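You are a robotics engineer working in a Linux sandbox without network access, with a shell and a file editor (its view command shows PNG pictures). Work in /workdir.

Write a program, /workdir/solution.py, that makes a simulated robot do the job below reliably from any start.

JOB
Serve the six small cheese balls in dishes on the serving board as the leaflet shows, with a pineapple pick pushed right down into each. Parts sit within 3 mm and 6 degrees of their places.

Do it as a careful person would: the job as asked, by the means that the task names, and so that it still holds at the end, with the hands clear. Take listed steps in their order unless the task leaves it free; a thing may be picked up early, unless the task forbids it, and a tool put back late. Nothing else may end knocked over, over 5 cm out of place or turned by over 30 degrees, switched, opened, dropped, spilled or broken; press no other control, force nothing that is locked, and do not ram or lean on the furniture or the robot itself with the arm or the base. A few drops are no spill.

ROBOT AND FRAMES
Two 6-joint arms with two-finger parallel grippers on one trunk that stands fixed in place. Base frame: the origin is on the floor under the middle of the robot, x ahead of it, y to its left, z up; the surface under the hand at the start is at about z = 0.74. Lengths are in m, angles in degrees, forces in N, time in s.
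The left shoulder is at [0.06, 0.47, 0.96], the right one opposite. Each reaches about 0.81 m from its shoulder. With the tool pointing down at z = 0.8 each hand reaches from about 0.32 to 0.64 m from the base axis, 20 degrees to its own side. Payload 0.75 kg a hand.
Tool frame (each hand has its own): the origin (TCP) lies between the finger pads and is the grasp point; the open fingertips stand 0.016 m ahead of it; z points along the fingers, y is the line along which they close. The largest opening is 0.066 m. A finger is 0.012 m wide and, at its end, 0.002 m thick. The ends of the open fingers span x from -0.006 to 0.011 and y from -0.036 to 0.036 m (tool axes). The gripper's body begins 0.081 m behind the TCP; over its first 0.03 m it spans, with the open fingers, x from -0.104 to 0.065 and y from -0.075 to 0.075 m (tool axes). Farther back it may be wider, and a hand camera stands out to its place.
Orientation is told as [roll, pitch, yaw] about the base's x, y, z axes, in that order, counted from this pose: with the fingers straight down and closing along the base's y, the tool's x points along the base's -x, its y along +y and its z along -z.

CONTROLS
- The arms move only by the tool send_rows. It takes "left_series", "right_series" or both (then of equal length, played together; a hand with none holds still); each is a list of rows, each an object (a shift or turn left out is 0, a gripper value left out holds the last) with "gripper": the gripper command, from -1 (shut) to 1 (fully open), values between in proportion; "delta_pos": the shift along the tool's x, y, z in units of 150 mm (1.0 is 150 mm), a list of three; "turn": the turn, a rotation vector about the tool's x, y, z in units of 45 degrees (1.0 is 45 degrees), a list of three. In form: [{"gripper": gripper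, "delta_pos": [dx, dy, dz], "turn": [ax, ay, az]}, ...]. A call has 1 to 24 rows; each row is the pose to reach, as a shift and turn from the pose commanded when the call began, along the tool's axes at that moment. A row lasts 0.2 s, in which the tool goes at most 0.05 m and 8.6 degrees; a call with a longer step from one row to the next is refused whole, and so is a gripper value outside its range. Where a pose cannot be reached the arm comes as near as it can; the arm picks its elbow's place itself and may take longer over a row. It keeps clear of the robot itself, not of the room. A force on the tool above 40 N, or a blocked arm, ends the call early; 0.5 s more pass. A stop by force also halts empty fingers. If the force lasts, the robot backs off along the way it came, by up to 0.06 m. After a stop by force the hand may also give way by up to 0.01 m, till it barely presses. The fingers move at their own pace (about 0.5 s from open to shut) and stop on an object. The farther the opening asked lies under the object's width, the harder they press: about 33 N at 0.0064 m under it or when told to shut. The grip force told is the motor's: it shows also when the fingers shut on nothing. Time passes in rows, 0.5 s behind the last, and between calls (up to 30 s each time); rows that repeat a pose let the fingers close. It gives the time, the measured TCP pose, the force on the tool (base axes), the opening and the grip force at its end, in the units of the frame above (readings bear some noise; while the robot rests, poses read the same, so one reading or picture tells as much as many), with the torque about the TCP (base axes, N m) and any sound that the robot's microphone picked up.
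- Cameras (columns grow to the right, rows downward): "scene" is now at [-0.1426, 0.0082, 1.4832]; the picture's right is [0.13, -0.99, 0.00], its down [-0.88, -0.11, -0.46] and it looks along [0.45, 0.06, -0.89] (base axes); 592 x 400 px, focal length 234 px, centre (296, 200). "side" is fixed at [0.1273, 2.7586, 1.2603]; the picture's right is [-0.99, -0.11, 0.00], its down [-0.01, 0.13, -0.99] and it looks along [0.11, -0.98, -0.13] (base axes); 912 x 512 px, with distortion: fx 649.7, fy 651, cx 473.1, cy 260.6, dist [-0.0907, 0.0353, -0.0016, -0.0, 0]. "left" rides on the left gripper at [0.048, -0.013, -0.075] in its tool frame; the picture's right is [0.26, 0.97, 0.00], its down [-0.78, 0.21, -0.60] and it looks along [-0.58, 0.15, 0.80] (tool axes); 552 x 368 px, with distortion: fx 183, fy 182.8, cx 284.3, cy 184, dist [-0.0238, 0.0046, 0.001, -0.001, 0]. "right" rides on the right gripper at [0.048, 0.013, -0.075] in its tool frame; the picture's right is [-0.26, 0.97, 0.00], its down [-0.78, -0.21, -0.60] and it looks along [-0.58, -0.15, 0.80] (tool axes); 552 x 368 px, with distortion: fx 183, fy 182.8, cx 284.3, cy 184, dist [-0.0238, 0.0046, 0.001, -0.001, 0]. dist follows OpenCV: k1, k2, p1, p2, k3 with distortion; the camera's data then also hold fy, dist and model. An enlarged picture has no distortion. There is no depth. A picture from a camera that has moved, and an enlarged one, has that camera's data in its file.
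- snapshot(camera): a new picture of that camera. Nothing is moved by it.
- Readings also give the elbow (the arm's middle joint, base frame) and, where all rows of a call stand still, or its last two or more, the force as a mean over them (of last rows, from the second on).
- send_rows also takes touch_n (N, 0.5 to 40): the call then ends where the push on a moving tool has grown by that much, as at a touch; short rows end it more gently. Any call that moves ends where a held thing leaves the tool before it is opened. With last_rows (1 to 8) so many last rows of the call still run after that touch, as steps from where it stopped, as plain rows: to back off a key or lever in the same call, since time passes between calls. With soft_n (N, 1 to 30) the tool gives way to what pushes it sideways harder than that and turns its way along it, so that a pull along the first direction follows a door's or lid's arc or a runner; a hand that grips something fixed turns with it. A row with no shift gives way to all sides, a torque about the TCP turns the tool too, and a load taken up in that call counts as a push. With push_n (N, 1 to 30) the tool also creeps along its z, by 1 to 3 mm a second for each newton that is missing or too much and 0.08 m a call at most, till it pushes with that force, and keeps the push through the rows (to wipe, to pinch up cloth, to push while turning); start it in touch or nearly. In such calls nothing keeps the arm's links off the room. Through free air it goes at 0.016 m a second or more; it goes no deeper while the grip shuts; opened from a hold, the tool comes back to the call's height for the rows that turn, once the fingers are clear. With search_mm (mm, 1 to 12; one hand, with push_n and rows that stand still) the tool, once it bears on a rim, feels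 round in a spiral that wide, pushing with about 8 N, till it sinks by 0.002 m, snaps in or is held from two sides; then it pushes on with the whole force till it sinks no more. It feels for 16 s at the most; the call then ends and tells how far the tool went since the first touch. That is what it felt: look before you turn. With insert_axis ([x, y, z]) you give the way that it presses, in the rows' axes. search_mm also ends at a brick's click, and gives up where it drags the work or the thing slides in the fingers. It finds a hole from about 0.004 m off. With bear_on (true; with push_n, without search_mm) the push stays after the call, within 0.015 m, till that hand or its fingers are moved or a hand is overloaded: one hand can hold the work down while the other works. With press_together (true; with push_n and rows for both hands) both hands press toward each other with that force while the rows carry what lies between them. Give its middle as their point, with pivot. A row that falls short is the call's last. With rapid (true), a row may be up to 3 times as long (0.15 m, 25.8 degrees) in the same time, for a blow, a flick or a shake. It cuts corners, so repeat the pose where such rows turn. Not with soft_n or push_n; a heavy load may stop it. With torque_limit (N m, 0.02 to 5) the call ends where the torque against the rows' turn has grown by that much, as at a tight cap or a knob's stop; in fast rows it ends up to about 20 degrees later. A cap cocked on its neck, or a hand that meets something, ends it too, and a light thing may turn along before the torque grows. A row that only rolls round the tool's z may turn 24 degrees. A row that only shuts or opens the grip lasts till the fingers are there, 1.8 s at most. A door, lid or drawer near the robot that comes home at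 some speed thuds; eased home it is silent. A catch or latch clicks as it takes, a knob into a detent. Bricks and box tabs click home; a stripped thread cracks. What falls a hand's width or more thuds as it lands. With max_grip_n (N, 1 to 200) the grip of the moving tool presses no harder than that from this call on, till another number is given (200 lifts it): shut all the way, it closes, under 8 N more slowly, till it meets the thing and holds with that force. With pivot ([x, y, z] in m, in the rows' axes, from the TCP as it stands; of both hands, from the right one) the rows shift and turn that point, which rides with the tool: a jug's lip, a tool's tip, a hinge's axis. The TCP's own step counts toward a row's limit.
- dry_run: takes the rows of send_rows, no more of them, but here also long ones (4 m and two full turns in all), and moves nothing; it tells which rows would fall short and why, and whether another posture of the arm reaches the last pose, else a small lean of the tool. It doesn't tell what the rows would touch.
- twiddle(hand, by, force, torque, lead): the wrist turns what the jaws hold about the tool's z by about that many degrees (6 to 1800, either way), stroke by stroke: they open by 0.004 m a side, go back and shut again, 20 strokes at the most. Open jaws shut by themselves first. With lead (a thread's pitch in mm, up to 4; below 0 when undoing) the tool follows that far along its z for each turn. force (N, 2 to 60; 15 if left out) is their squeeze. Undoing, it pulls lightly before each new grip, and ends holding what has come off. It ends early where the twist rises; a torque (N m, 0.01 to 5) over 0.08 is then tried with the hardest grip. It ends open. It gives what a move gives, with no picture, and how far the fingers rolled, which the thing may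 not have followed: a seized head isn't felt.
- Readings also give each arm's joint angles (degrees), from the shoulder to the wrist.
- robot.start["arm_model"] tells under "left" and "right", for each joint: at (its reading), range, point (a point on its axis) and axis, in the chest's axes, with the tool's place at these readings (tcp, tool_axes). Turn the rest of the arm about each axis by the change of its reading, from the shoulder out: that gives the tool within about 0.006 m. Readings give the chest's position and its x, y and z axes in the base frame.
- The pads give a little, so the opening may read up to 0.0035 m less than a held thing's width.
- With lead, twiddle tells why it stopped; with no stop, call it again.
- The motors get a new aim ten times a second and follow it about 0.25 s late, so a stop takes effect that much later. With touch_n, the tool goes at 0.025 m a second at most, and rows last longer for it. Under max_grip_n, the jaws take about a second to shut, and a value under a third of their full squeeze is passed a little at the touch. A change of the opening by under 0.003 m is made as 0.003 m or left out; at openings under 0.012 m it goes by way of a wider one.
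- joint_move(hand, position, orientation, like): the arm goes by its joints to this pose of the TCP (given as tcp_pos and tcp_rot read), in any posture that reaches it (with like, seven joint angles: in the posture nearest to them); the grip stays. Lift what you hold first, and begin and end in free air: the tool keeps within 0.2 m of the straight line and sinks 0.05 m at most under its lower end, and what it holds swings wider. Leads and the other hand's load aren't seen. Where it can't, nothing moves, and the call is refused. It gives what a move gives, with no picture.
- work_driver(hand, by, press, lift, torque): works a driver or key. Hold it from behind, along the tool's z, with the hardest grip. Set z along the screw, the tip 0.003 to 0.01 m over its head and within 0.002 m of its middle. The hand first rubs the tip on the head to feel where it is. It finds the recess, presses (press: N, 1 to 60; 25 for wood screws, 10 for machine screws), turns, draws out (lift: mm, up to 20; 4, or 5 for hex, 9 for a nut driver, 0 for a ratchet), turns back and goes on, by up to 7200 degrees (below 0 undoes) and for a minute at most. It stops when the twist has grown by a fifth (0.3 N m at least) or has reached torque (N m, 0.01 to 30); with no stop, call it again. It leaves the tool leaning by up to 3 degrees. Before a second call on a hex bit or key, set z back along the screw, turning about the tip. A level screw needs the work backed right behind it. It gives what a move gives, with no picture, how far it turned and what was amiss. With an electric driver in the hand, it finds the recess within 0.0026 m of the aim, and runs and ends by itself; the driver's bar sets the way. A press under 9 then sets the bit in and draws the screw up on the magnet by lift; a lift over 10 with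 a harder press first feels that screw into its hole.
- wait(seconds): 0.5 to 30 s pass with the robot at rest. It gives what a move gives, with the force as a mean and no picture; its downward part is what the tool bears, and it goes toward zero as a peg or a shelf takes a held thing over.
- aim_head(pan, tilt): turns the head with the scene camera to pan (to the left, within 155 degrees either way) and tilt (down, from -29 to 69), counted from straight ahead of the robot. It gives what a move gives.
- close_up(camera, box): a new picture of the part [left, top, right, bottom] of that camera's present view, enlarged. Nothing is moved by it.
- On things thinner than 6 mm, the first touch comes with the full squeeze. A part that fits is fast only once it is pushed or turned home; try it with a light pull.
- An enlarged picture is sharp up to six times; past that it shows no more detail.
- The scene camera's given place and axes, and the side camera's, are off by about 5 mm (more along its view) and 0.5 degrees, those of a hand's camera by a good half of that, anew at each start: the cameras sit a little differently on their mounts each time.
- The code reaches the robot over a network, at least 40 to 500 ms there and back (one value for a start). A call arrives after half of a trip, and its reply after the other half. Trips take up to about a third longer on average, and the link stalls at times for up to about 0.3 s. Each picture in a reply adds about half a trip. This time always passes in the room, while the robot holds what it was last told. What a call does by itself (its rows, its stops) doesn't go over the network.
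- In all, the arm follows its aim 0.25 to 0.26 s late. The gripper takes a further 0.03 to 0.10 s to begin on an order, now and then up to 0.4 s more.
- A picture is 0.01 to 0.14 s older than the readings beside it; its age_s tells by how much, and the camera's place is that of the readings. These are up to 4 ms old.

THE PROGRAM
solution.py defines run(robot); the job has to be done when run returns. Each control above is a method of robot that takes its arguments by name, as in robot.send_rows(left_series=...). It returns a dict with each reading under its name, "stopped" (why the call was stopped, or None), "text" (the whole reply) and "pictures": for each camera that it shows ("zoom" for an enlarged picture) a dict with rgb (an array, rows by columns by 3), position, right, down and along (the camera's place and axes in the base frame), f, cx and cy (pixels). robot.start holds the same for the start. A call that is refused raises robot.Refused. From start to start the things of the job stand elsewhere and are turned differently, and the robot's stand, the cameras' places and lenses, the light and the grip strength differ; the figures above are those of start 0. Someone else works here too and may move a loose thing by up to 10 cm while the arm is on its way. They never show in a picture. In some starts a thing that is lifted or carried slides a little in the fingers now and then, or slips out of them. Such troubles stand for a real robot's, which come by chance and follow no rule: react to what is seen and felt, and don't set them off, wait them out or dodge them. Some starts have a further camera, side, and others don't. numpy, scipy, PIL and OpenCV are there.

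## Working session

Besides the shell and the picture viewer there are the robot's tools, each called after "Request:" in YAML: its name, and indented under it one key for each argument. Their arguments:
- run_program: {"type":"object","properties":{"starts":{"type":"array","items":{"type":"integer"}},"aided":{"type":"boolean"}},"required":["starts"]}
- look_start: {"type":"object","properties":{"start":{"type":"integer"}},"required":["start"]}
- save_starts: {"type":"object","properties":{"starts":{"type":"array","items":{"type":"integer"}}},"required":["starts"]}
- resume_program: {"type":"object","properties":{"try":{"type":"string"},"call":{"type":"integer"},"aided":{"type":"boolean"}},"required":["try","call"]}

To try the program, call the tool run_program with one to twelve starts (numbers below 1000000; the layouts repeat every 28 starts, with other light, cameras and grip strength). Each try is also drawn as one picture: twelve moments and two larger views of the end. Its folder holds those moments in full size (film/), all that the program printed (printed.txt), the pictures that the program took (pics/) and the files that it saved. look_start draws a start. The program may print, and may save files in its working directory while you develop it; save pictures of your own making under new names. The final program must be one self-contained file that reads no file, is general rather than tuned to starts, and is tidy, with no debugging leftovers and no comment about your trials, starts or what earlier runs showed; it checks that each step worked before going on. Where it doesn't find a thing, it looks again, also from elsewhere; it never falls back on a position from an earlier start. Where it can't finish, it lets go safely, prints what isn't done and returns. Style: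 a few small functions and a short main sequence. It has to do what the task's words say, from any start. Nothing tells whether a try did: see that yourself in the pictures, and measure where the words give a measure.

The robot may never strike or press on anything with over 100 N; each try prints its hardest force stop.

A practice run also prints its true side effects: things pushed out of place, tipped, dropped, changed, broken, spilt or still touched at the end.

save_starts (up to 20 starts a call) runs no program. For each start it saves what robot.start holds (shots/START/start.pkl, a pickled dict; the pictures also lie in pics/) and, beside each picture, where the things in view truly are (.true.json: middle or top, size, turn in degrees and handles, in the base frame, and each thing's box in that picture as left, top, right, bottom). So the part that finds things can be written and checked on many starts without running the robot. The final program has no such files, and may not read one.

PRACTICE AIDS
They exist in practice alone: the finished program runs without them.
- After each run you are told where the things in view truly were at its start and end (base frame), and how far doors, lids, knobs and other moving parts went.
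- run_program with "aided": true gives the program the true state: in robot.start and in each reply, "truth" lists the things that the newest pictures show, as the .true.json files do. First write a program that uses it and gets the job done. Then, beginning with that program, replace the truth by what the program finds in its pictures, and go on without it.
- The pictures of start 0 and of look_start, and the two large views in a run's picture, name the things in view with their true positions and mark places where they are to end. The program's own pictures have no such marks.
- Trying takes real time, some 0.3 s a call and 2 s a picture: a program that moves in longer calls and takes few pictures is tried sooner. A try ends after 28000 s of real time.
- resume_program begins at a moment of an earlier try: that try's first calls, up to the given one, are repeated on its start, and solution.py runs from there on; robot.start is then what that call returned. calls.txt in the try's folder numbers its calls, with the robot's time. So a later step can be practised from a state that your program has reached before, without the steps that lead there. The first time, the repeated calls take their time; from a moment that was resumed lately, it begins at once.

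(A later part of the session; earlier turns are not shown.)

```bash
cd /workdir; ls; ls dev; wc -l dev/main.py; sed -n 1,330p dev/main.py
```

```text
dev
pics
runs
shots
solution.py
start0
__pycache__
acc.py
acc2.py
arm.py
ballb.py
bfit.py
brief.sh
dims.py
dims2.py
exp1.py
exp2.py
fin.py
fing.py
fitsets.py
fr.py
harness.py
inhand.py
kin.py
lag3.py
lag4.py
lag5.py
layouts.py
lf.py
lib.py
main.py
main_v0.py
main_v1.py
main_v2.py
mkstate.py
mont.py
moves.py
moves2.py
plot.py
reach.py
rel.py
runs.py
seg.sh
shapes.py
slip.py
st14.pkl
stiff.py
t1.py
t10.py
t11.py
t12.py
t13.py
t2.py
t3.py
t4.py
t5.py
t6.py
t7.py
t8.py
t9.py
tab.py
vis.py
vision.py
vt.py
1047 dev/main.py
"""Serves six cheese balls in dishes on the board and pushes a pineapple pick into each.

Everything is found by fitting known outlines to the edges in a picture. The head camera tells roughly where
things are; the hand cameras, calibrated on the board, measure each part, its seat and the result from close by.
Lengths are in metres and angles in radians; a hand's place is the point between the ends of its fingers.
"""
import copy
from collections import Counter, namedtuple
from contextlib import suppress

import cv2
import numpy as np
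from scipy.optimize import least_squares
from scipy.spatial.transform import Rotation
from scipy.stats import qmc

X, Y, Z = LEVEL = np.eye(3)
DEGREE = np.pi / 180
norm = np.linalg.norm


class Trouble(Exception):
    """A step did not work; it is tried again after a fresh look."""


# ---------------------------------------------------------------- geometry

def turn(vector):
    return Rotation.from_rotvec(vector).as_matrix()


def turn_of(matrix):
    return Rotation.from_matrix(matrix).as_rotvec()


def euler(order, *angles):
    return Rotation.from_euler(order, np.stack(np.broadcast_arrays(*angles), -1)).as_matrix()


def heading(axes):
    return np.arctan2(axes[1, 0], axes[0, 0])


def uprighting(axes):
    """The rotation vector that stands these axes upright."""
    return np.cross(axes[:, 2], Z)


def twist(axes, others):
    """The smallest turn about the vertical that makes these axes square with the others."""
    return (heading(others) - heading(axes) + np.pi / 4) % (np.pi / 2) - np.pi / 4


def lattice(*values):
    return np.stack(np.meshgrid(*values, indexing="ij"), -1).reshape(-1, len(values)).astype(float)


def ring(radius, centre):
    angle = np.linspace(0, 2 * np.pi, 72, endpoint=False)
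    return centre + radius * np.c_[np.cos(angle), np.sin(angle), 0 * angle]


def sphere(radius, count=900):
    height, angle = np.linspace(-1, 1, count), 2.39996 * np.arange(count)
    wide = np.sqrt(1 - height**2)
    return radius * np.c_[wide * np.cos(angle), wide * np.sin(angle), height]


# ---------------------------------------------------------------- the things

# A convex cloud of points; the colour direction in which its inside exceeds its surround; the height from which
# its outline counts; whether the first piece of its shape hides it.
Piece = namedtuple("Piece", "cloud tint above behind", defaults=[(0, 0, 0), -1.0, False])
Fit = namedtuple("Fit", "place axes quality", defaults=[1.0])

TABLE, BOARD_TOP = 0.740, 0.758
SEATS = lattice([-0.078, 0, 0.078], [-0.038, 0.038], [0])
RECESS = Piece(ring(0.0213, 0))
SLAB = Piece(np.r_[lattice(np.linspace(-0.125, 0.125, 26), [-0.08, 0.08], [0]),
                   lattice([-0.125, 0.125], np.linspace(-0.08, 0.08, 17), [0])])
HANDLE = Piece(np.r_[lattice([0.125], [-0.0175, 0.0175], [0]), ring(0.0175, 0.1675 * X)])
LEAFLET = Piece(lattice([0], [-0.21, 0.21], [0, 0.305]) @ turn(20 * DEGREE * Y).T, (0, 0, 1))
RIM = Piece(np.r_[ring(0.0278, 0), ring(0.0278, -0.0012 * Z)], (0, 0, 1))
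COAT, HOLE = Piece(sphere(0.0185), above=-0.01), Piece(ring(0.0043, 0.0175 * Z), (0, 0, 1))
CHERRY = Piece(sphere(0.0088) * [1, 1, 0.94] + 0.0167 * Z, (0.3, -1, 0))
CUBE = Piece((lattice([-0.0079, 0.0079], [-0.0079, 0.0079], [-0.0063, 0.0063])[:, None]
              + sphere(0.0011, 40)).reshape(-1, 3), (0, 1, -1), behind=True)

# Heights are those of a part's middle (of a dish: its rim). rise: how far that lies over the one below it. foot and
# top: its extent below and above that. bite: how far the fingers reach past it. floor: how low they may go at a seat.
# entry: a height over the seat at which the part is still free. travel: the fingertips' height on the way.
Kind = namedtuple("Kind", "layer shape width opening release squeeze bite loose seated rise foot top floor entry travel")
DISH = Kind(0, [RIM], width=0.055, opening=0.066, release=0.066, squeeze=8, bite=0.009, loose=0.758, seated=0.769,
            rise=0.011, foot=0.018, top=0.0, floor=0.7595, entry=0.012, travel=0.805)
BALL = Kind(1, [COAT, HOLE], width=0.037, opening=0.048, release=0.041, squeeze=4, bite=0.003, loose=0.761, seated=0.774,
            rise=0.005, foot=0.015, top=0.018, floor=0.7695, entry=0.008, travel=0.825)
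PICK = Kind(2, [CHERRY, CUBE], width=0.018, opening=0.034, release=0.034, squeeze=15, bite=0.003, loose=0.768,
            seated=0.798, rise=0.024, foot=0.023, top=0.038, floor=0.788, entry=0.022, travel=0.875)
LAYERS = [DISH, BALL, PICK]
STEPS = [("dish", DISH, range(6)), ("pecan ball", BALL, (0, 3)), ("chive ball", BALL, (2, 5)),
         ("paprika ball", BALL, (1, 4)), ("pick", PICK, range(6))]
Part = namedtuple("Part", "name kind place axes quality", defaults=[1.0])


def board_shape(dished=()):
    seats = [Piece(RIM.cloud + seat + (DISH.seated - BOARD_TOP) * Z, RIM.tint) if k in dished
             else Piece(RECESS.cloud + seat) for k, seat in enumerate(SEATS)]
    return [SLAB, HANDLE] + seats


def about_face(fit):
    return fit._replace(axes=fit.axes * [-1, -1, 1])


def body(kind, place, axes=LEVEL):
    """Points round all of a part."""
    return place + np.vstack([piece.cloud for piece in kind.shape] + [ring(kind.width / 4, -0.7 * kind.foot * Z)]) @ axes.T


def home_of(kind, stack):
    """Where a part belongs on a measured stack: between the middles of the recess and the dish."""
    return np.r_[np.mean([fit.place[:2] for fit in stack[:2]], axis=0), stack[-1].place[2] + kind.rise]


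def fingers(width, length):
    ends = np.array([[-0.00485, 0, 0], [0.00485, 0, 0], [0.00485, 0.0026, 0], [-0.00485, 0.0026, 0]])
    slopes = np.array([[-0.343, 0.09, -1], [0.157, 0.09, -1], [0.225, 0.358, -1], [-0.343, 0.358, -1]])
    cloud = np.r_[ends, ends + length * slopes] + width / 2 * Y
    return [Piece(cloud * [1, side, 1], (-1, 0, 0), -0.026) for side in (1, -1)]


# ---------------------------------------------------------------- seeing

SCATTER = 2 * qmc.Halton(8, scramble=False).random(12000) - 1
FAINT = 0.02


class View:
    """An undistorted picture with its camera, and a mask of where nothing stands in the way."""

    def __init__(self, picture):
        self.rgb = picture["rgb"].astype(np.float32)
        self.eye = np.array(picture["position"])
        self.axes = np.array([picture[key] for key in ("right", "down", "along")]).T
        self.f, self.centre = picture["f"], np.array([picture["cx"], picture["cy"]]) - 0.5
        self.clear = np.zeros(self.rgb.shape[:2], np.float32)
        self.clear[3:-3, 3:-3] = 1
        self.slopes = {}

    def depth(self, points):
        return (points - self.eye) @ self.axes[:, 2]

    def pixels(self, points):
        local = (points - self.eye) @ self.axes
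        return self.centre + self.f * local[..., :2] / np.maximum(local[..., 2:], 0.001)

    def at_height(self, point, height):
        """The point at that height which shows where this one does."""
        return self.eye + (point - self.eye) * (height - self.eye[2]) / (point[2] - self.eye[2])

    def box(self, points):
        """The part of the picture, in its own proportions, that holds these points."""
        pixels, size = self.pixels(points), np.array(self.rgb.shape[1::-1])
        half = size / 2 * np.clip((np.ptp(pixels, axis=0) / size).max(), 0.2, 1)
        middle = np.clip((pixels.min(0) + pixels.max(0)) / 2, half, size - half)
        return np.r_[middle - half, middle + half].tolist()

    def hull(self, points):
        points = points[self.depth(points) > 0.005]
        if len(points) < 3:
            return points
        return points[cv2.convexHull(self.pixels(points).astype(np.float32), returnPoints=False)[:, 0]]

    def without(self, clouds, margin=0.002, solid=True):
        """The same view with these bodies, or just their outlines, masked out."""
        view = copy.copy(self)
        view.clear = self.clear.copy()
        for corners in map(self.hull, clouds):
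            if len(corners) > 2:
                polygon = self.pixels(corners).astype(np.int32)
                if solid:
                    cv2.fillConvexPoly(view.clear, polygon, 0)
                cv2.polylines(view.clear, [polygon], True, 0, int(2 * margin * self.f / self.depth(corners).max()) + 1)
        return view

    def trace(self, shape, place, axes, count):
        """About count points along the shape's outlines, with their tangents and tints."""
        loops = [(self.hull(place + piece.cloud @ axes.T), piece) for piece in shape]
        loops = [(np.r_[loop, loop[:1]], piece) for loop, piece in loops if len(loop) > 2]
        runs = [np.r_[0, norm(np.diff(loop, axis=0), axis=1).cumsum()] for loop, _ in loops]
        if not runs:
            raise Trouble("the camera looks elsewhere")
        spacing, rows = sum(run[-1] for run in runs) / count, []
        for (loop, piece), run in zip(loops, runs):
            marks = np.linspace(0, run[-1], 2 * max(int(run[-1] / spacing), 8) + 1)
            points = np.array([np.interp(marks, run, values) for values in loop.T]).T
            middles, tangents = points[1::2], 0.05 * np.diff(points[::2], axis=0)
            row = np.c_[middles, tangents, np.tile(piece.tint, (len(middles), 1))]
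            shown = (middles - place) @ axes[:, 2] > piece.above
            if piece.behind:
                front = self.pixels(loops[0][0]).astype(np.float32)
                shown &= [cv2.pointPolygonTest(front, pixel, False) < 0 for pixel in self.pixels(middles).tolist()]
            rows.append(row[shown])
        return np.split(np.vstack(rows), 3, axis=1)

    def normals(self, points, tangents):
        pixels = self.pixels(points)
        ahead = self.pixels(points + tangents) - pixels
        return pixels, ahead[..., ::-1] * [1, -1] / (norm(ahead, axis=-1, keepdims=True) + 1e-9)

    def contrast(self, pixels, normals, tints, blur):
        """The squared colour slope across an outline (none if it runs against the tint) and along it."""
        if blur not in self.slopes:
            soft = cv2.GaussianBlur(self.rgb, (0, 0), blur)
            scale = blur / 8 / (cv2.GaussianBlur(self.rgb.mean(2), (0, 0), 3 * blur + 3) + 15)[..., None]
            self.slopes[blur] = [cv2.Sobel(soft, cv2.CV_32F, *order) * scale for order in ((1, 0), (0, 1))]
        right, down = (sample(slope, pixels) for slope in self.slopes[blur])
        nx, ny = np.split(normals.astype(np.float32), 2, axis=-1)
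        across, along = right * nx + down * ny, right * ny - down * nx
        return (across**2).sum(-1) * ((across * tints).sum(-1) <= 0), (along**2).sum(-1)

    def support(self, points, tangents, tints, blur):
        """How well the picture's edges follow an outline: about 1 if fully, about 0 by chance."""
        pixels, normals = self.normals(points, tangents)
        across, along = self.contrast(pixels, normals, tints, blur)
        seen = sample(self.clear, pixels)
        votes = seen * (across - along) / (across + along + FAINT**2)
        return votes.sum(-1) / (0.8 * seen.sum(-1) + 0.2 * seen.shape[-1])


def sample(image, pixels):
    at = pixels.astype(np.float32).reshape(-1, pixels.shape[-2], 2)
    return cv2.remap(image, at, None, cv2.INTER_LINEAR).reshape(pixels.shape[:-1] + image.shape[2:])


def leeway(*shifts, turns=()):
    """The ways in which a pose may be off, each as far as it can: rows of a shift and a rotation vector."""
    return np.array([np.r_[shift, 0, 0, 0] for shift in shifts] + [np.r_[0, 0, 0, vector] for vector in turns])


def sway(view, points, middle, spread):
    """How far each way of the spread moves the points in the picture."""
    moved = points + 1e-3 * (spread[:, None, :3] + np.cross(spread[:, None, 3:], points - middle))
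    return 1e3 * (view.pixels(moved) - view.pixels(points))


def search(view, shape, guess, spread, grain, count):
    """Moves scattered round the guess, about a grain apart, with their scores: the best first."""
    points, tangents, tints = view.trace(shape, guess.place, guess.axes, count)
    scale = view.f / max(norm(guess.place - view.eye), view.depth(guess.place))
    extents = np.median(norm(sway(view, points, guess.place, spread), axis=-1), axis=1) / (grain * scale)
    tries = int(np.prod(np.maximum(2 * extents, 1))) + 30
    moves = np.r_[np.zeros((1, 6)), SCATTER[:tries, np.argsort(np.argsort(-extents))] @ spread]
    places, turns = guess.place + moves[:, :3], turn(moves[:, 3:])
    back = turns.transpose(0, 2, 1)
    scores = view.support((points - guess.place) @ back + places[:, None], tangents @ back, tints,
                          max(round(1.2 * grain * scale) / 2, 1.0))
    order = np.argsort(-scores)
    return moves[order], scores[order], max(1.5 * grain * scale, 3)


def refine(view, shape, guess, spread, move, reach):
    """Draws the moved outline onto the nearest edges, in ever narrower windows."""
    weights = np.linalg.lstsq(spread.T, move, rcond=None)[0]
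    for window in np.geomspace(reach, 1.5, 6):
        place = guess.place + move[:3]
        points, tangents, tints = view.trace(shape, place, turn(move[3:]) @ guess.axes, 100 + 30 * len(shape))
        pixels, normals = view.normals(points, tangents)
        offsets = np.linspace(-2 * window, 2 * window, 25)
        across, along = view.contrast(pixels[:, None] + offsets[:, None] * normals[:, None], normals[:, None],
                                      tints[:, None], 1.0)
        edge = np.maximum(across - along, 0)
        peak = (edge * np.exp(-(offsets / window)**2)).argmax(1)
        near = edge * np.exp(-0.5 * (offsets - offsets[peak, None])**2)
        misses = near @ offsets / (near.sum(1) + 1e-12)
        trust = sample(view.clear, pixels) * near.max(1) / (near.max(1) + FAINT**2)
        slopes = (sway(view, points, place, spread) * normals).sum(-1)
        change = np.zeros(len(spread))
        for _ in range(4):
            weighted = slopes * trust / (1 + (2.5 * (misses - change @ slopes) / window)**2)**2
            change = np.linalg.solve(weighted @ slopes.T + 16 * np.eye(len(spread)), weighted @ misses - 16 * weights)
        weights = weights + change
        move = weights @ spread
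    place, axes = guess.place + move[:3], turn(move[3:]) @ guess.axes
    return Fit(place, axes, view.support(*view.trace(shape, place, axes, 200), 1.0))


def locate(view, shape, guess, spread, grain=0.0007, keep=4):
    moves, _, reach = search(view, shape, guess, spread, grain, 80)
    return max((refine(view, shape, guess, spread, move, reach) for move in moves[:keep]), key=lambda fit: fit.quality)


def spot(view, piece, height, least):
    """All places on the table where the piece shows at that height, the clearest first."""
    fits, spread, grain = [], leeway(0.021 * X, 0.021 * Y), 0.002 if piece is not CHERRY else 0.0015
    cells = lattice(np.arange(0.16, 0.9, 0.036), np.arange(-0.62, 0.66, 0.036), [height])
    for place in cells[(sample(view.clear, view.pixels(cells)) > 0) & (view.depth(cells) > 0.05)]:
        moves, scores, reach = search(view, [piece], Fit(place, LEVEL), spread, grain, 24)
        if scores[0] > 0.7 * least:
            fits.append(refine(view, [piece], Fit(place, LEVEL), spread, moves[0], reach))
    return distinct([fit for fit in fits if fit.quality > least], 0.9 * np.ptp(piece.cloud[:, 0]))


def distinct(fits, apart):
    kept = []
    for fit in sorted(fits, key=lambda fit: -fit.quality):
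        if all(norm(fit.place - other.place) > apart for other in kept):
            kept.append(fit)
    return kept


def colours(view, centre, radius):
    """The logarithms of the colours that a round body shows."""
    disc = np.vstack([ring(share * radius, 0) for share in (0.25, 0.45, 0.65)]) @ view.axes.T
    return np.log(sample(view.rgb, view.pixels(centre + disc)) + 5)


def name_of(view, kind, place):
    """What the colours at a place say it is; None if it is no part of that kind."""
    logs = colours(view, place + 0.017 * Z * (kind is PICK), kind.width / 2)
    red, green, blue = np.median(logs, axis=0)
    if kind is DISH:
        return "dish" if red - blue < 0.5 and green > 4 else None
    if kind is PICK:
        return "pick" if red - green > 0.7 else None
    if red - green < -0.05 and green - blue > 0.3:
        return "chive ball"
    if red - green > 0.75:
        return "paprika ball"
    return "pecan ball" if red - blue > 0.35 and logs[:, 1].std() > 0.15 else None
```

```bash
cd /workdir; sed -n 330,700p dev/main.py
```

```text
    return "pecan ball" if red - blue > 0.35 and logs[:, 1].std() > 0.15 else None


def handle_vote(view, board):
    """Above nil if the picture shows the handle at the board's head rather than at its foot."""
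    sides = lattice(np.linspace(0.13, 0.17, 15), [-0.0175, 0.0175], [0]) @ board.axes.T
    tangents = np.tile(1e-4 * board.axes[:, 0], (len(sides), 1))
    head, foot = (view.support(board.place + way * sides, tangents, 0 * tangents, 1.5) for way in (1, -1))
    return head - foot


def find_board(view, dished):
    """Tries the board round the clearest recesses and dishes, at every heading."""
    seeds = spot(view, RECESS, BOARD_TOP, 0.6)[:5]
    if dished:
        seeds += [Fit(fit.place * [1, 1, 0] + BOARD_TOP * Z, LEVEL) for fit in spot(view, RIM, DISH.seated, 0.4)[:8]]
    shape, best = board_shape(dished), Fit(None, None, 0.0)
    for seed in seeds:
        for seat in SEATS:
            shifted = [piece._replace(cloud=piece.cloud - seat) for piece in shape]
            fit = locate(view, shifted, seed, leeway(0.002 * X, 0.002 * Y, turns=[np.pi * Z]), 0.002, 1)
            if fit.quality > best.quality:
                best = Fit(fit.place - fit.axes @ seat, fit.axes, fit.quality)
    return best


# ---------------------------------------------------------------- the arms

SHOULDERS = {"left": np.array([0.06, 0.47, 0.96]), "right": np.array([0.06, -0.47, 0.96])}
UPPER, FORE, HAND, TIP = np.hypot(0.3, 0.06), 0.3, 0.2, np.array([0.002, 0, 0.017])
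DOWN, WRIST_TO_TOOL = np.diag([-1.0, 1, -1]), np.array([[0, 0, 1.0], [0, 1, 0], [-1, 0, 0]])
# How far each joint stays off its aim under a unit load, when it has turned backward and forward.
LAGS = DEGREE * np.array([[0.17, 1.77, 0.70, 0.17, 0.25, 0.14], [-0.18, 0.28, 0.07, -0.16, -0.12, -0.15]])
SAG = LAGS.mean(0)
GIVE = DEGREE * np.array([0.25, 0.33, 0.3, 0.6, 0.6, 0.6])  # how far each joint yields to one newton metre
ERROR_SIZES = np.r_[DEGREE * np.array([1, 1, 1, 3, 3, 3, 0.5, 0.5, 0.5]), 0.015, 0.015, 0.005]


def attitude(yaw, lean):
    """The hand's axes with the fingers leaning out of the vertical toward yaw."""
    return euler("ZY", yaw, -lean) @ DOWN


def forward(q):
    """The TCP, from the shoulder, and the hand's axes at these joint angles."""
    upper, fore = euler("ZY", q[0], q[1]), euler("ZY", q[0], q[1] + q[2])
    axes = fore @ euler("XYX", *q[3:]) @ WRIST_TO_TOOL
    return UPPER * upper[:, 0] + FORE * fore[:, 0] + HAND * axes[:, 2], axes


def burden(q):
    """The load on each joint."""
    fore = np.cos(q[1] + q[2])
    return np.array([1, np.cos(q[1]) + 0.55 * fore, 0.25 + fore, 1, 1, 1])


def arm_angles(place, point):
    """Swing, lift and elbow that bring a point, given in the forearm's frame, to a place."""
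    (x, y, z), (ahead, aside, up) = place.T, point.T
    out, length = np.sqrt(np.maximum(x**2 + y**2 - aside**2, 1e-6)), np.hypot(ahead, up)
    bend = np.arccos(np.clip((out**2 + z**2 - UPPER**2 - length**2) / (2 * UPPER * length), -1, 1))
    lift = -np.arctan2(z, out) - np.arctan2(length * np.sin(bend), UPPER + length * np.cos(bend))
    return np.stack([np.arctan2(y, x) - np.arctan2(aside, out), lift, bend + np.arctan2(up, ahead)], -1)


def inverse(place, axes):
    q = arm_angles(place - HAND * axes[..., 2], FORE * X)
    wrist = np.swapaxes(euler("ZY", q[..., 0], q[..., 1] + q[..., 2]), -1, -2) @ axes @ WRIST_TO_TOOL.T
    return np.concatenate([q, Rotation.from_matrix(wrist).as_euler("XYX")], -1)


class Arm:
    """One arm, moved by where its fingertips truly are, with its joints' sag and friction made up for."""

    def __init__(self, robot, side, on_snap):
        self.robot, self.side, self.shoulder, self.on_snap = robot, side, SHOULDERS[side], on_snap
        self.errors = np.zeros(12)  # joint offsets, turn of the camera, shift against the head camera
        self.aim, self.parked = None, False
        self.load = self.lean = self.source = None  # the held part in the hand's frame, its upright lean, its origin
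        self.note(robot.start)
        self.lens = View(robot.start["pictures"][side])
        place, axes = forward(self.q)
        self.mount = axes.T @ (self.lens.eye - self.shoulder - place), axes.T @ self.lens.axes
        self.eye = self.mount[0] - TIP

    def pose(self, q, errors):
        place, axes = forward(q + errors[:6])
        return self.shoulder + errors[9:] + place + axes @ TIP, axes

    def camera(self, q, errors):
        place, axes = self.pose(q, errors)
        axes = axes @ turn(errors[6:9])
        return place + axes @ self.eye, axes @ self.mount[1]

    def joints(self, place, axes):
        return inverse(place - axes @ TIP - self.shoulder - self.errors[9:], axes) - self.errors[:6]

    def settle(self, tcp, axes):
        self.q = inverse(tcp - self.shoulder, axes)
        self.place, self.axes = self.pose(self.q, self.errors)

    def note(self, reply):
        self.width = reply[self.side + "_grip_width"]
        self.settle(np.array(reply[self.side + "_tcp_pos"]),
                    euler("xyz", *np.radians(reply[self.side + "_tcp_rot"])) @ DOWN)

    def look(self, points=None, mask=True):
        """A picture, enlarged to these points, with the fingers masked out."""
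        self.lens.eye, self.lens.axes = self.camera(self.q, self.errors)
        box = [0, 0, *self.lens.rgb.shape[1::-1]] if points is None else self.lens.box(points)
        view = View(self.robot.close_up(camera=self.side, box=box)["pictures"]["zoom"])
        axes = view.axes @ self.mount[1].T
        self.settle(view.eye - axes @ self.mount[0], axes)
        view.eye, view.axes = self.camera(self.q, self.errors)
        return view.without([self.place + piece.cloud @ self.axes.T for piece in fingers(self.width, 0.075) if mask])

    def send(self, aims, width=None, **options):
        place, axes = self.aim
        rows = [{"delta_pos": (axes.T @ (p - place) / 0.15).tolist(),
                 "turn": (turn_of(axes.T @ a) / (45 * DEGREE)).tolist()} for p, a in aims]
        if width:
            rows[0]["gripper"] = min(width / 0.033 - 1, 1)
        reply = self.robot.send_rows(**{self.side + "_series": rows}, **options)
        self.note(reply)
        self.aim = aims[-1]
        if "snap" in (reply.get("heard") or ""):
            self.on_snap(self.place)
        if self.load and ("left the tool" in (reply["stopped"] or "") or self.width < self.load.kind.width - 0.005):
            self.load, reply["stopped"] = None, reply["stopped"] or "the part has slipped out"
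        if reply["stopped"] or "out of reach" in reply["text"]:
            self.aim = forward(self.q - SAG * burden(self.q))
            raise Trouble(reply["stopped"] or "the hand cannot go there")

    def grip(self, width, **options):
        self.send([self.aim], width, **options)

    def let_go(self, width):
        self.load = None
        self.grip(width)
        self.rise(self.place[2] + 0.045)

    def path(self, place, axes, count):
        """Joint angles along the straight line to a pose; the wrist's joints turn evenly, so it never locks."""
        t = np.linspace(0, 1, count + 1)[:, None]
        share, offsets = t * t * (3 - 2 * t), self.errors[:6]
        wrist = (self.q + offsets + share * (self.joints(place, axes) - self.q))[:, 3:]
        tips = FORE * X + euler("XYX", *wrist.T) @ WRIST_TO_TOOL @ (HAND * Z + TIP)
        places = self.place + share * (place - self.place) - self.shoulder - self.errors[9:]
        return np.c_[arm_angles(places, tips), wrist] - offsets

    def step(self, place, axes, pace=0.025):
        """One move, each joint aimed ahead by its lag."""
        attitudes = Rotation.from_matrix([forward(q)[1] for q in self.path(place, axes, 20)])
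        spin = 20 * (attitudes[:-1].inv() * attitudes[1:]).magnitude().max()
        path = self.path(place, axes, int(max(1.5 * norm(place - self.place) / pace, spin / 0.09)) + 1)
        rates = np.diff(path, axis=0)
        moving = np.abs(rates).sum(0) > DEGREE * np.array([0.025, 0.03, 0.04, 0.1, 0.1, 0.1])
        lags = np.where(moving, np.where(rates > 0, LAGS[1], LAGS[0]), SAG)
        rows = [*zip(path, np.r_[lags[:1], lags]), *[(path[-1], lags[-1])] * 2, (path[-1], SAG)]
        aims = [forward(q - lag * burden(q)) for q, lag in rows]
        self.parked = False
        for first in range(0, len(aims), 24):
            self.send(aims[first:first + 24])

    def press(self, place, axes, force):
        """Bears straight down at a pose with that force; aiming lower would also push sideways."""
        q = self.joints(place, axes)
        sinks = np.array([place[2] - self.pose(q + 1e-4 * unit, self.errors)[0][2] for unit in np.eye(6)]) / 1e-4
        lags = np.where(np.abs(sinks) > 0.03, np.where(sinks > 0, LAGS[1], LAGS[0]), SAG) * burden(q)
        self.send([forward(q - lags + GIVE * sinks * force * share) for share in (0.6, 0.7, 0.8, 0.9, 1, 1)])

    def go(self, place, axes, within=0.003, tries=4, pace=0.025):
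        """Moves until the readings are within that distance of the place."""
        lead = np.zeros(3)
        for _ in range(tries):
            aligned = norm(turn_of(self.axes.T @ axes)) < DEGREE
            if aligned and norm((place - self.place) * [1, 1, 0.7]) < within:
                return
            self.step(place + lead, self.axes if aligned else axes, pace)
            lead = np.clip(lead + 0.4 * (place - self.place), -0.003, 0.003)
        if norm(place - self.place) > 2 * within + 0.004:
            raise Trouble("the hand does not get there")

    def rise(self, height):
        if self.place[2] < height - 0.005:
            self.step(self.place + (height - self.place[2]) * Z, self.axes, pace=0.015)

    def travel(self, place, axes, height):
        """Up to the height, across, and down to the place."""
        if norm((place - self.place)[:2]) > 0.03:
            self.rise(height)
            self.step(np.r_[place[:2], max(height, place[2])], axes)
        self.go(place, axes, within=0.004)

    def park(self):
        if self.parked:
            return
        place = self.shoulder + [0.24, 0, 0.09]
        if self.aim is not None:
            self.rise(0.88)
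            self.step(place, attitude(0, 0))
        self.note(self.robot.joint_move(hand=self.side, position=place.tolist(), orientation=[0, 0, 0],
                                        like=[0, -20, 0, 115, 0, 80, 0]))
        self.aim, self.parked = (place - self.shoulder, attitude(0, 0)), True

    def find_fingertips(self):
        """Learns where the camera sits against the fingers."""
        shape = fingers(self.width, 0.03)
        view = self.look(self.place + lattice([-0.015, 0.015], [-0.055, 0.055], [-0.02, 0.01]) @ self.axes.T, mask=False)
        fit = locate(view, shape, Fit(self.place, self.axes), leeway(*0.011 * LEVEL), 0.0012)
        if fit.quality > 0.6:
            self.eye = self.eye - self.axes.T @ (fit.place - self.place)
        return fit.quality > 0.6

    def learn(self, sightings, board):
        """Solves for the arm's errors from the board's poses in the camera's frame."""
        def misfit(scaled):
            rows = [scaled]
            for q, place, axes in sightings:
                eye, frame = self.camera(q, scaled * ERROR_SIZES)
                rows += [(eye + frame @ place - board.place) / 0.0007,
                         turn_of(frame @ axes @ board.axes.T) / (0.25 * DEGREE)]
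            return np.concatenate(rows)
        result = least_squares(misfit, self.errors / ERROR_SIZES, loss="soft_l1", f_scale=2)
        self.errors = result.x * ERROR_SIZES
        self.place, self.axes = self.pose(self.q, self.errors)
        return np.abs(result.fun[12:]).reshape(-1, 6).max(1)


# ---------------------------------------------------------------- choosing postures

LEANS = DEGREE * np.arange(-20, 51, 5)
LOWEST = DEGREE * np.array([-110, -170, 17, -135, 12, -160])
HIGHEST = DEGREE * np.array([110, -10, 158, 135, 115, 160])
EASY = DEGREE * np.array([10, 5, 28, 60, 15, 40])
GRIPPER = np.r_[lattice(np.linspace(-0.106, 0.063, 5), np.linspace(-0.075, 0.075, 7), [-0.098, -0.128]),
                lattice([-0.035, 0.035], [-0.035, 0.035], [-0.217]), lattice([0], [-0.04, 0.04], [0])]
ROBOT_FRONT, ROBOT_TOP = 0.183, 0.895
HOPELESS = 100
MOST_MOVES, MOST_TROUBLES = 60, 7  # in all; in a row


def barrier(margin, easy):
    """A cost that is nil while the margin is easy and hopeless once it is gone."""
    return 3 * np.clip(1 - margin / easy, 0, None)**2 + HOPELESS * (margin < 0)


class Job:
    def __init__(self, robot):
        self.robot, self.arms = robot, [Arm(robot, side, self.note_snap) for side in SHOULDERS]
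        self.board = self.leaflet = self.lens = None
        self.handle_votes = 0.0
        self.layers = [0] * len(SEATS)  # how many parts are checked and done on each seat
        self.parts = []  # the other parts as last seen, the surest first
        self.checks, self.absences, self.snapped = Counter(), Counter(), set()
        self.mistaken, self.troubles = [], 0
        self.chance = np.random.default_rng(0)

    def seat(self, index, kind):
        return (self.board.place + self.board.axes @ SEATS[index]) * [1, 1, 0] + kind.seated * Z

    def seat_under(self, place):
        return next((k for k in range(len(SEATS)) if norm((self.seat(k, DISH) - place)[:2]) < 0.012), None)

    def note_snap(self, place):
        self.snapped |= {self.seat_under(place)} - {None}

    def standing(self):
        """The kind and place of every part that is known to stand somewhere."""
        done = [(kind, self.seat(k, kind)) for k, count in enumerate(self.layers) for kind in LAYERS[:count]]
        return done + [(part.kind, part.place) for part in self.parts]

    def strain(self, arm, places, axes):
        """How awkward these hand poses are for the joints, and how near they bring the gripper to anything."""
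        q = arm.joints(places, axes)
        cost = barrier(np.minimum(q - LOWEST, HIGHEST - q), EASY).sum(1)
        points = places[:, None] + GRIPPER @ axes.transpose(0, 2, 1)
        front = np.maximum(points[..., 0] - arm.errors[9] - ROBOT_FRONT, points[..., 2] - ROBOT_TOP)
        ahead, aside, up = np.moveaxis((points - self.leaflet.place) @ self.leaflet.axes, -1, 0)
        leaflet = np.maximum(0.36 * up - ahead, np.abs(aside) - 0.21)
        cost += barrier(front.min(1), 0.015) + barrier(leaflet.min(1) + 0.01, 0.045)
        gaps = points[:, :-2, 2] - BOARD_TOP
        for kind, place in self.standing():
            near = norm(points[:, :-2, :2] - place[:2], axis=-1) < kind.width / 2 + 0.02
            gaps = np.where(near, np.minimum(gaps, points[:, :-2, 2] - place[2] - kind.top), gaps)
        return cost + barrier(gaps.min(1) - 0.004, 0.02)

    def postures(self, arm, kind, place, axes, leans=LEANS):
        """For each lean, the cost and the yaw of the best way to hold a part at this place."""
        outward = np.arctan2(*(place - arm.shoulder)[1::-1])
        yaws = DEGREE * np.arange(-90, 91, 10)
        if kind is PICK:
            yaws = (heading(axes) - outward) % (np.pi / 2) + np.array([-np.pi, -np.pi / 2, 0, np.pi / 2])
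        lean, yaw = lattice(leans, yaws).T
        attitudes = attitude(outward + yaw, lean)
        tips = place + kind.bite * attitudes[..., 2]
        high = arm.joints(tips * [1, 1, 0] + kind.travel * Z, attitudes)
        cost = self.strain(arm, tips, attitudes) + barrier(np.minimum(high - LOWEST, HIGHEST - high), EASY / 2).sum(1)
        cost += 0.5 * yaw**2 + ((lean - 22 * DEGREE) / (12 * DEGREE if kind is PICK else 20 * DEGREE))**2
        cost = (cost + self.chance.random(len(cost)) * min(self.troubles, 3)).reshape(len(leans), -1)
        return cost.min(1), outward + yaws[cost.argmin(1)]

    def holder(self):
        return next((arm for arm in self.arms if arm.load), None)

    def choose(self, name, kind, waiting):
        """The next move as arm, part, lean, seat and goal: the hardest seat first, by way of another if need be."""
        holder, taken = self.holder(), {self.seat_under(part.place) for part in self.parts}
        free = [k for k, count in enumerate(self.layers) if count == kind.layer and k not in taken]
        staying = self.snapped | {k for k, layer in self.checks if layer == kind.layer}
        puts = {(arm, k): self.postures(arm, kind, self.seat(k, kind), self.board.axes)[0]
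                for arm in self.arms for k in set(free) | set(waiting)}
        if holder:
            takes = [(holder, holder.load, None, np.where(LEANS == holder.lean, 0, HOPELESS))]
        else:
            takes = [(arm, part, self.seat_under(part.place), self.postures(arm, kind, part.place, part.axes)[0])
                     for arm in self.arms for part in [part for part in self.parts if part.name == name][:len(waiting)]]

        def direct(seat):
            moves = [((cost + puts[arm, seat]).min(), arm, part, LEANS[(cost + puts[arm, seat]).argmin()], seat)
                     for arm, part, origin, cost in takes
                     if origin == seat or seat in free and origin not in staying]
            return min(moves, key=lambda move: move[0], default=(HOPELESS,))

        def best(seat):
            onward = {via: min((puts[arm, via] + puts[arm, seat]).min() for arm in self.arms)
                      for via in free if via != seat and seat in free}
            moves = [(direct(via)[0] + cost + 2,) + direct(via)[1:] for via, cost in onward.items()]
            return min([direct(seat)] + moves, key=lambda move: move[0]) + (seat,)

        moves = [move for move in map(best, waiting) if move[0] < HOPELESS]
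        if not moves:
            raise Trouble(f"no {name} is found that a hand can bring to its seat")
        return max(moves, key=lambda move: move[0])[1:]

    # ------------------------------------------------------------ finding things

    def park(self, but=None):
        for arm in self.arms:
            if arm is not but:
                arm.park()

    def head_view(self, y):
        box = self.lens.box(np.array([[0.22, y, TABLE], [0.86, y, TABLE]]))
        return View(self.robot.close_up(camera="scene", box=box)["pictures"]["zoom"])

    def hand_views(self):
        """Pictures from high up, of what the robot's own front hides from its head."""
        for x, y, lean in ((0.3, 0.3, -25), (0.33, 0.08, -10), (0.5, 0.25, 5)):
            for arm in self.arms:
                self.park(but=arm)
                place = np.array([x, y * np.sign(arm.shoulder[1]), 0.97])
                arm.travel(place, attitude(np.arctan2(*(place - arm.shoulder)[1::-1]) / 2, lean * DEGREE), 0.97)
                yield arm.look()

    def dished(self):
        return [k for k, count in enumerate(self.layers) if count]

    def find_board(self):
        self.park()
        for y in (0.03, 0.2, -0.15):
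            view = self.head_view(y)
            fit = find_board(view, self.dished())
            if fit.quality > 0.4:
                ahead = fit.axes[:, 0] @ self.board.axes[:, 0] if self.board else handle_vote(view, fit)
                self.board = fit if ahead > 0 else about_face(fit)
                return
        raise Trouble("the board is not found")

    def parts_in(self, view, kind):
        """The parts of a kind that show in a view and are not done yet."""
```

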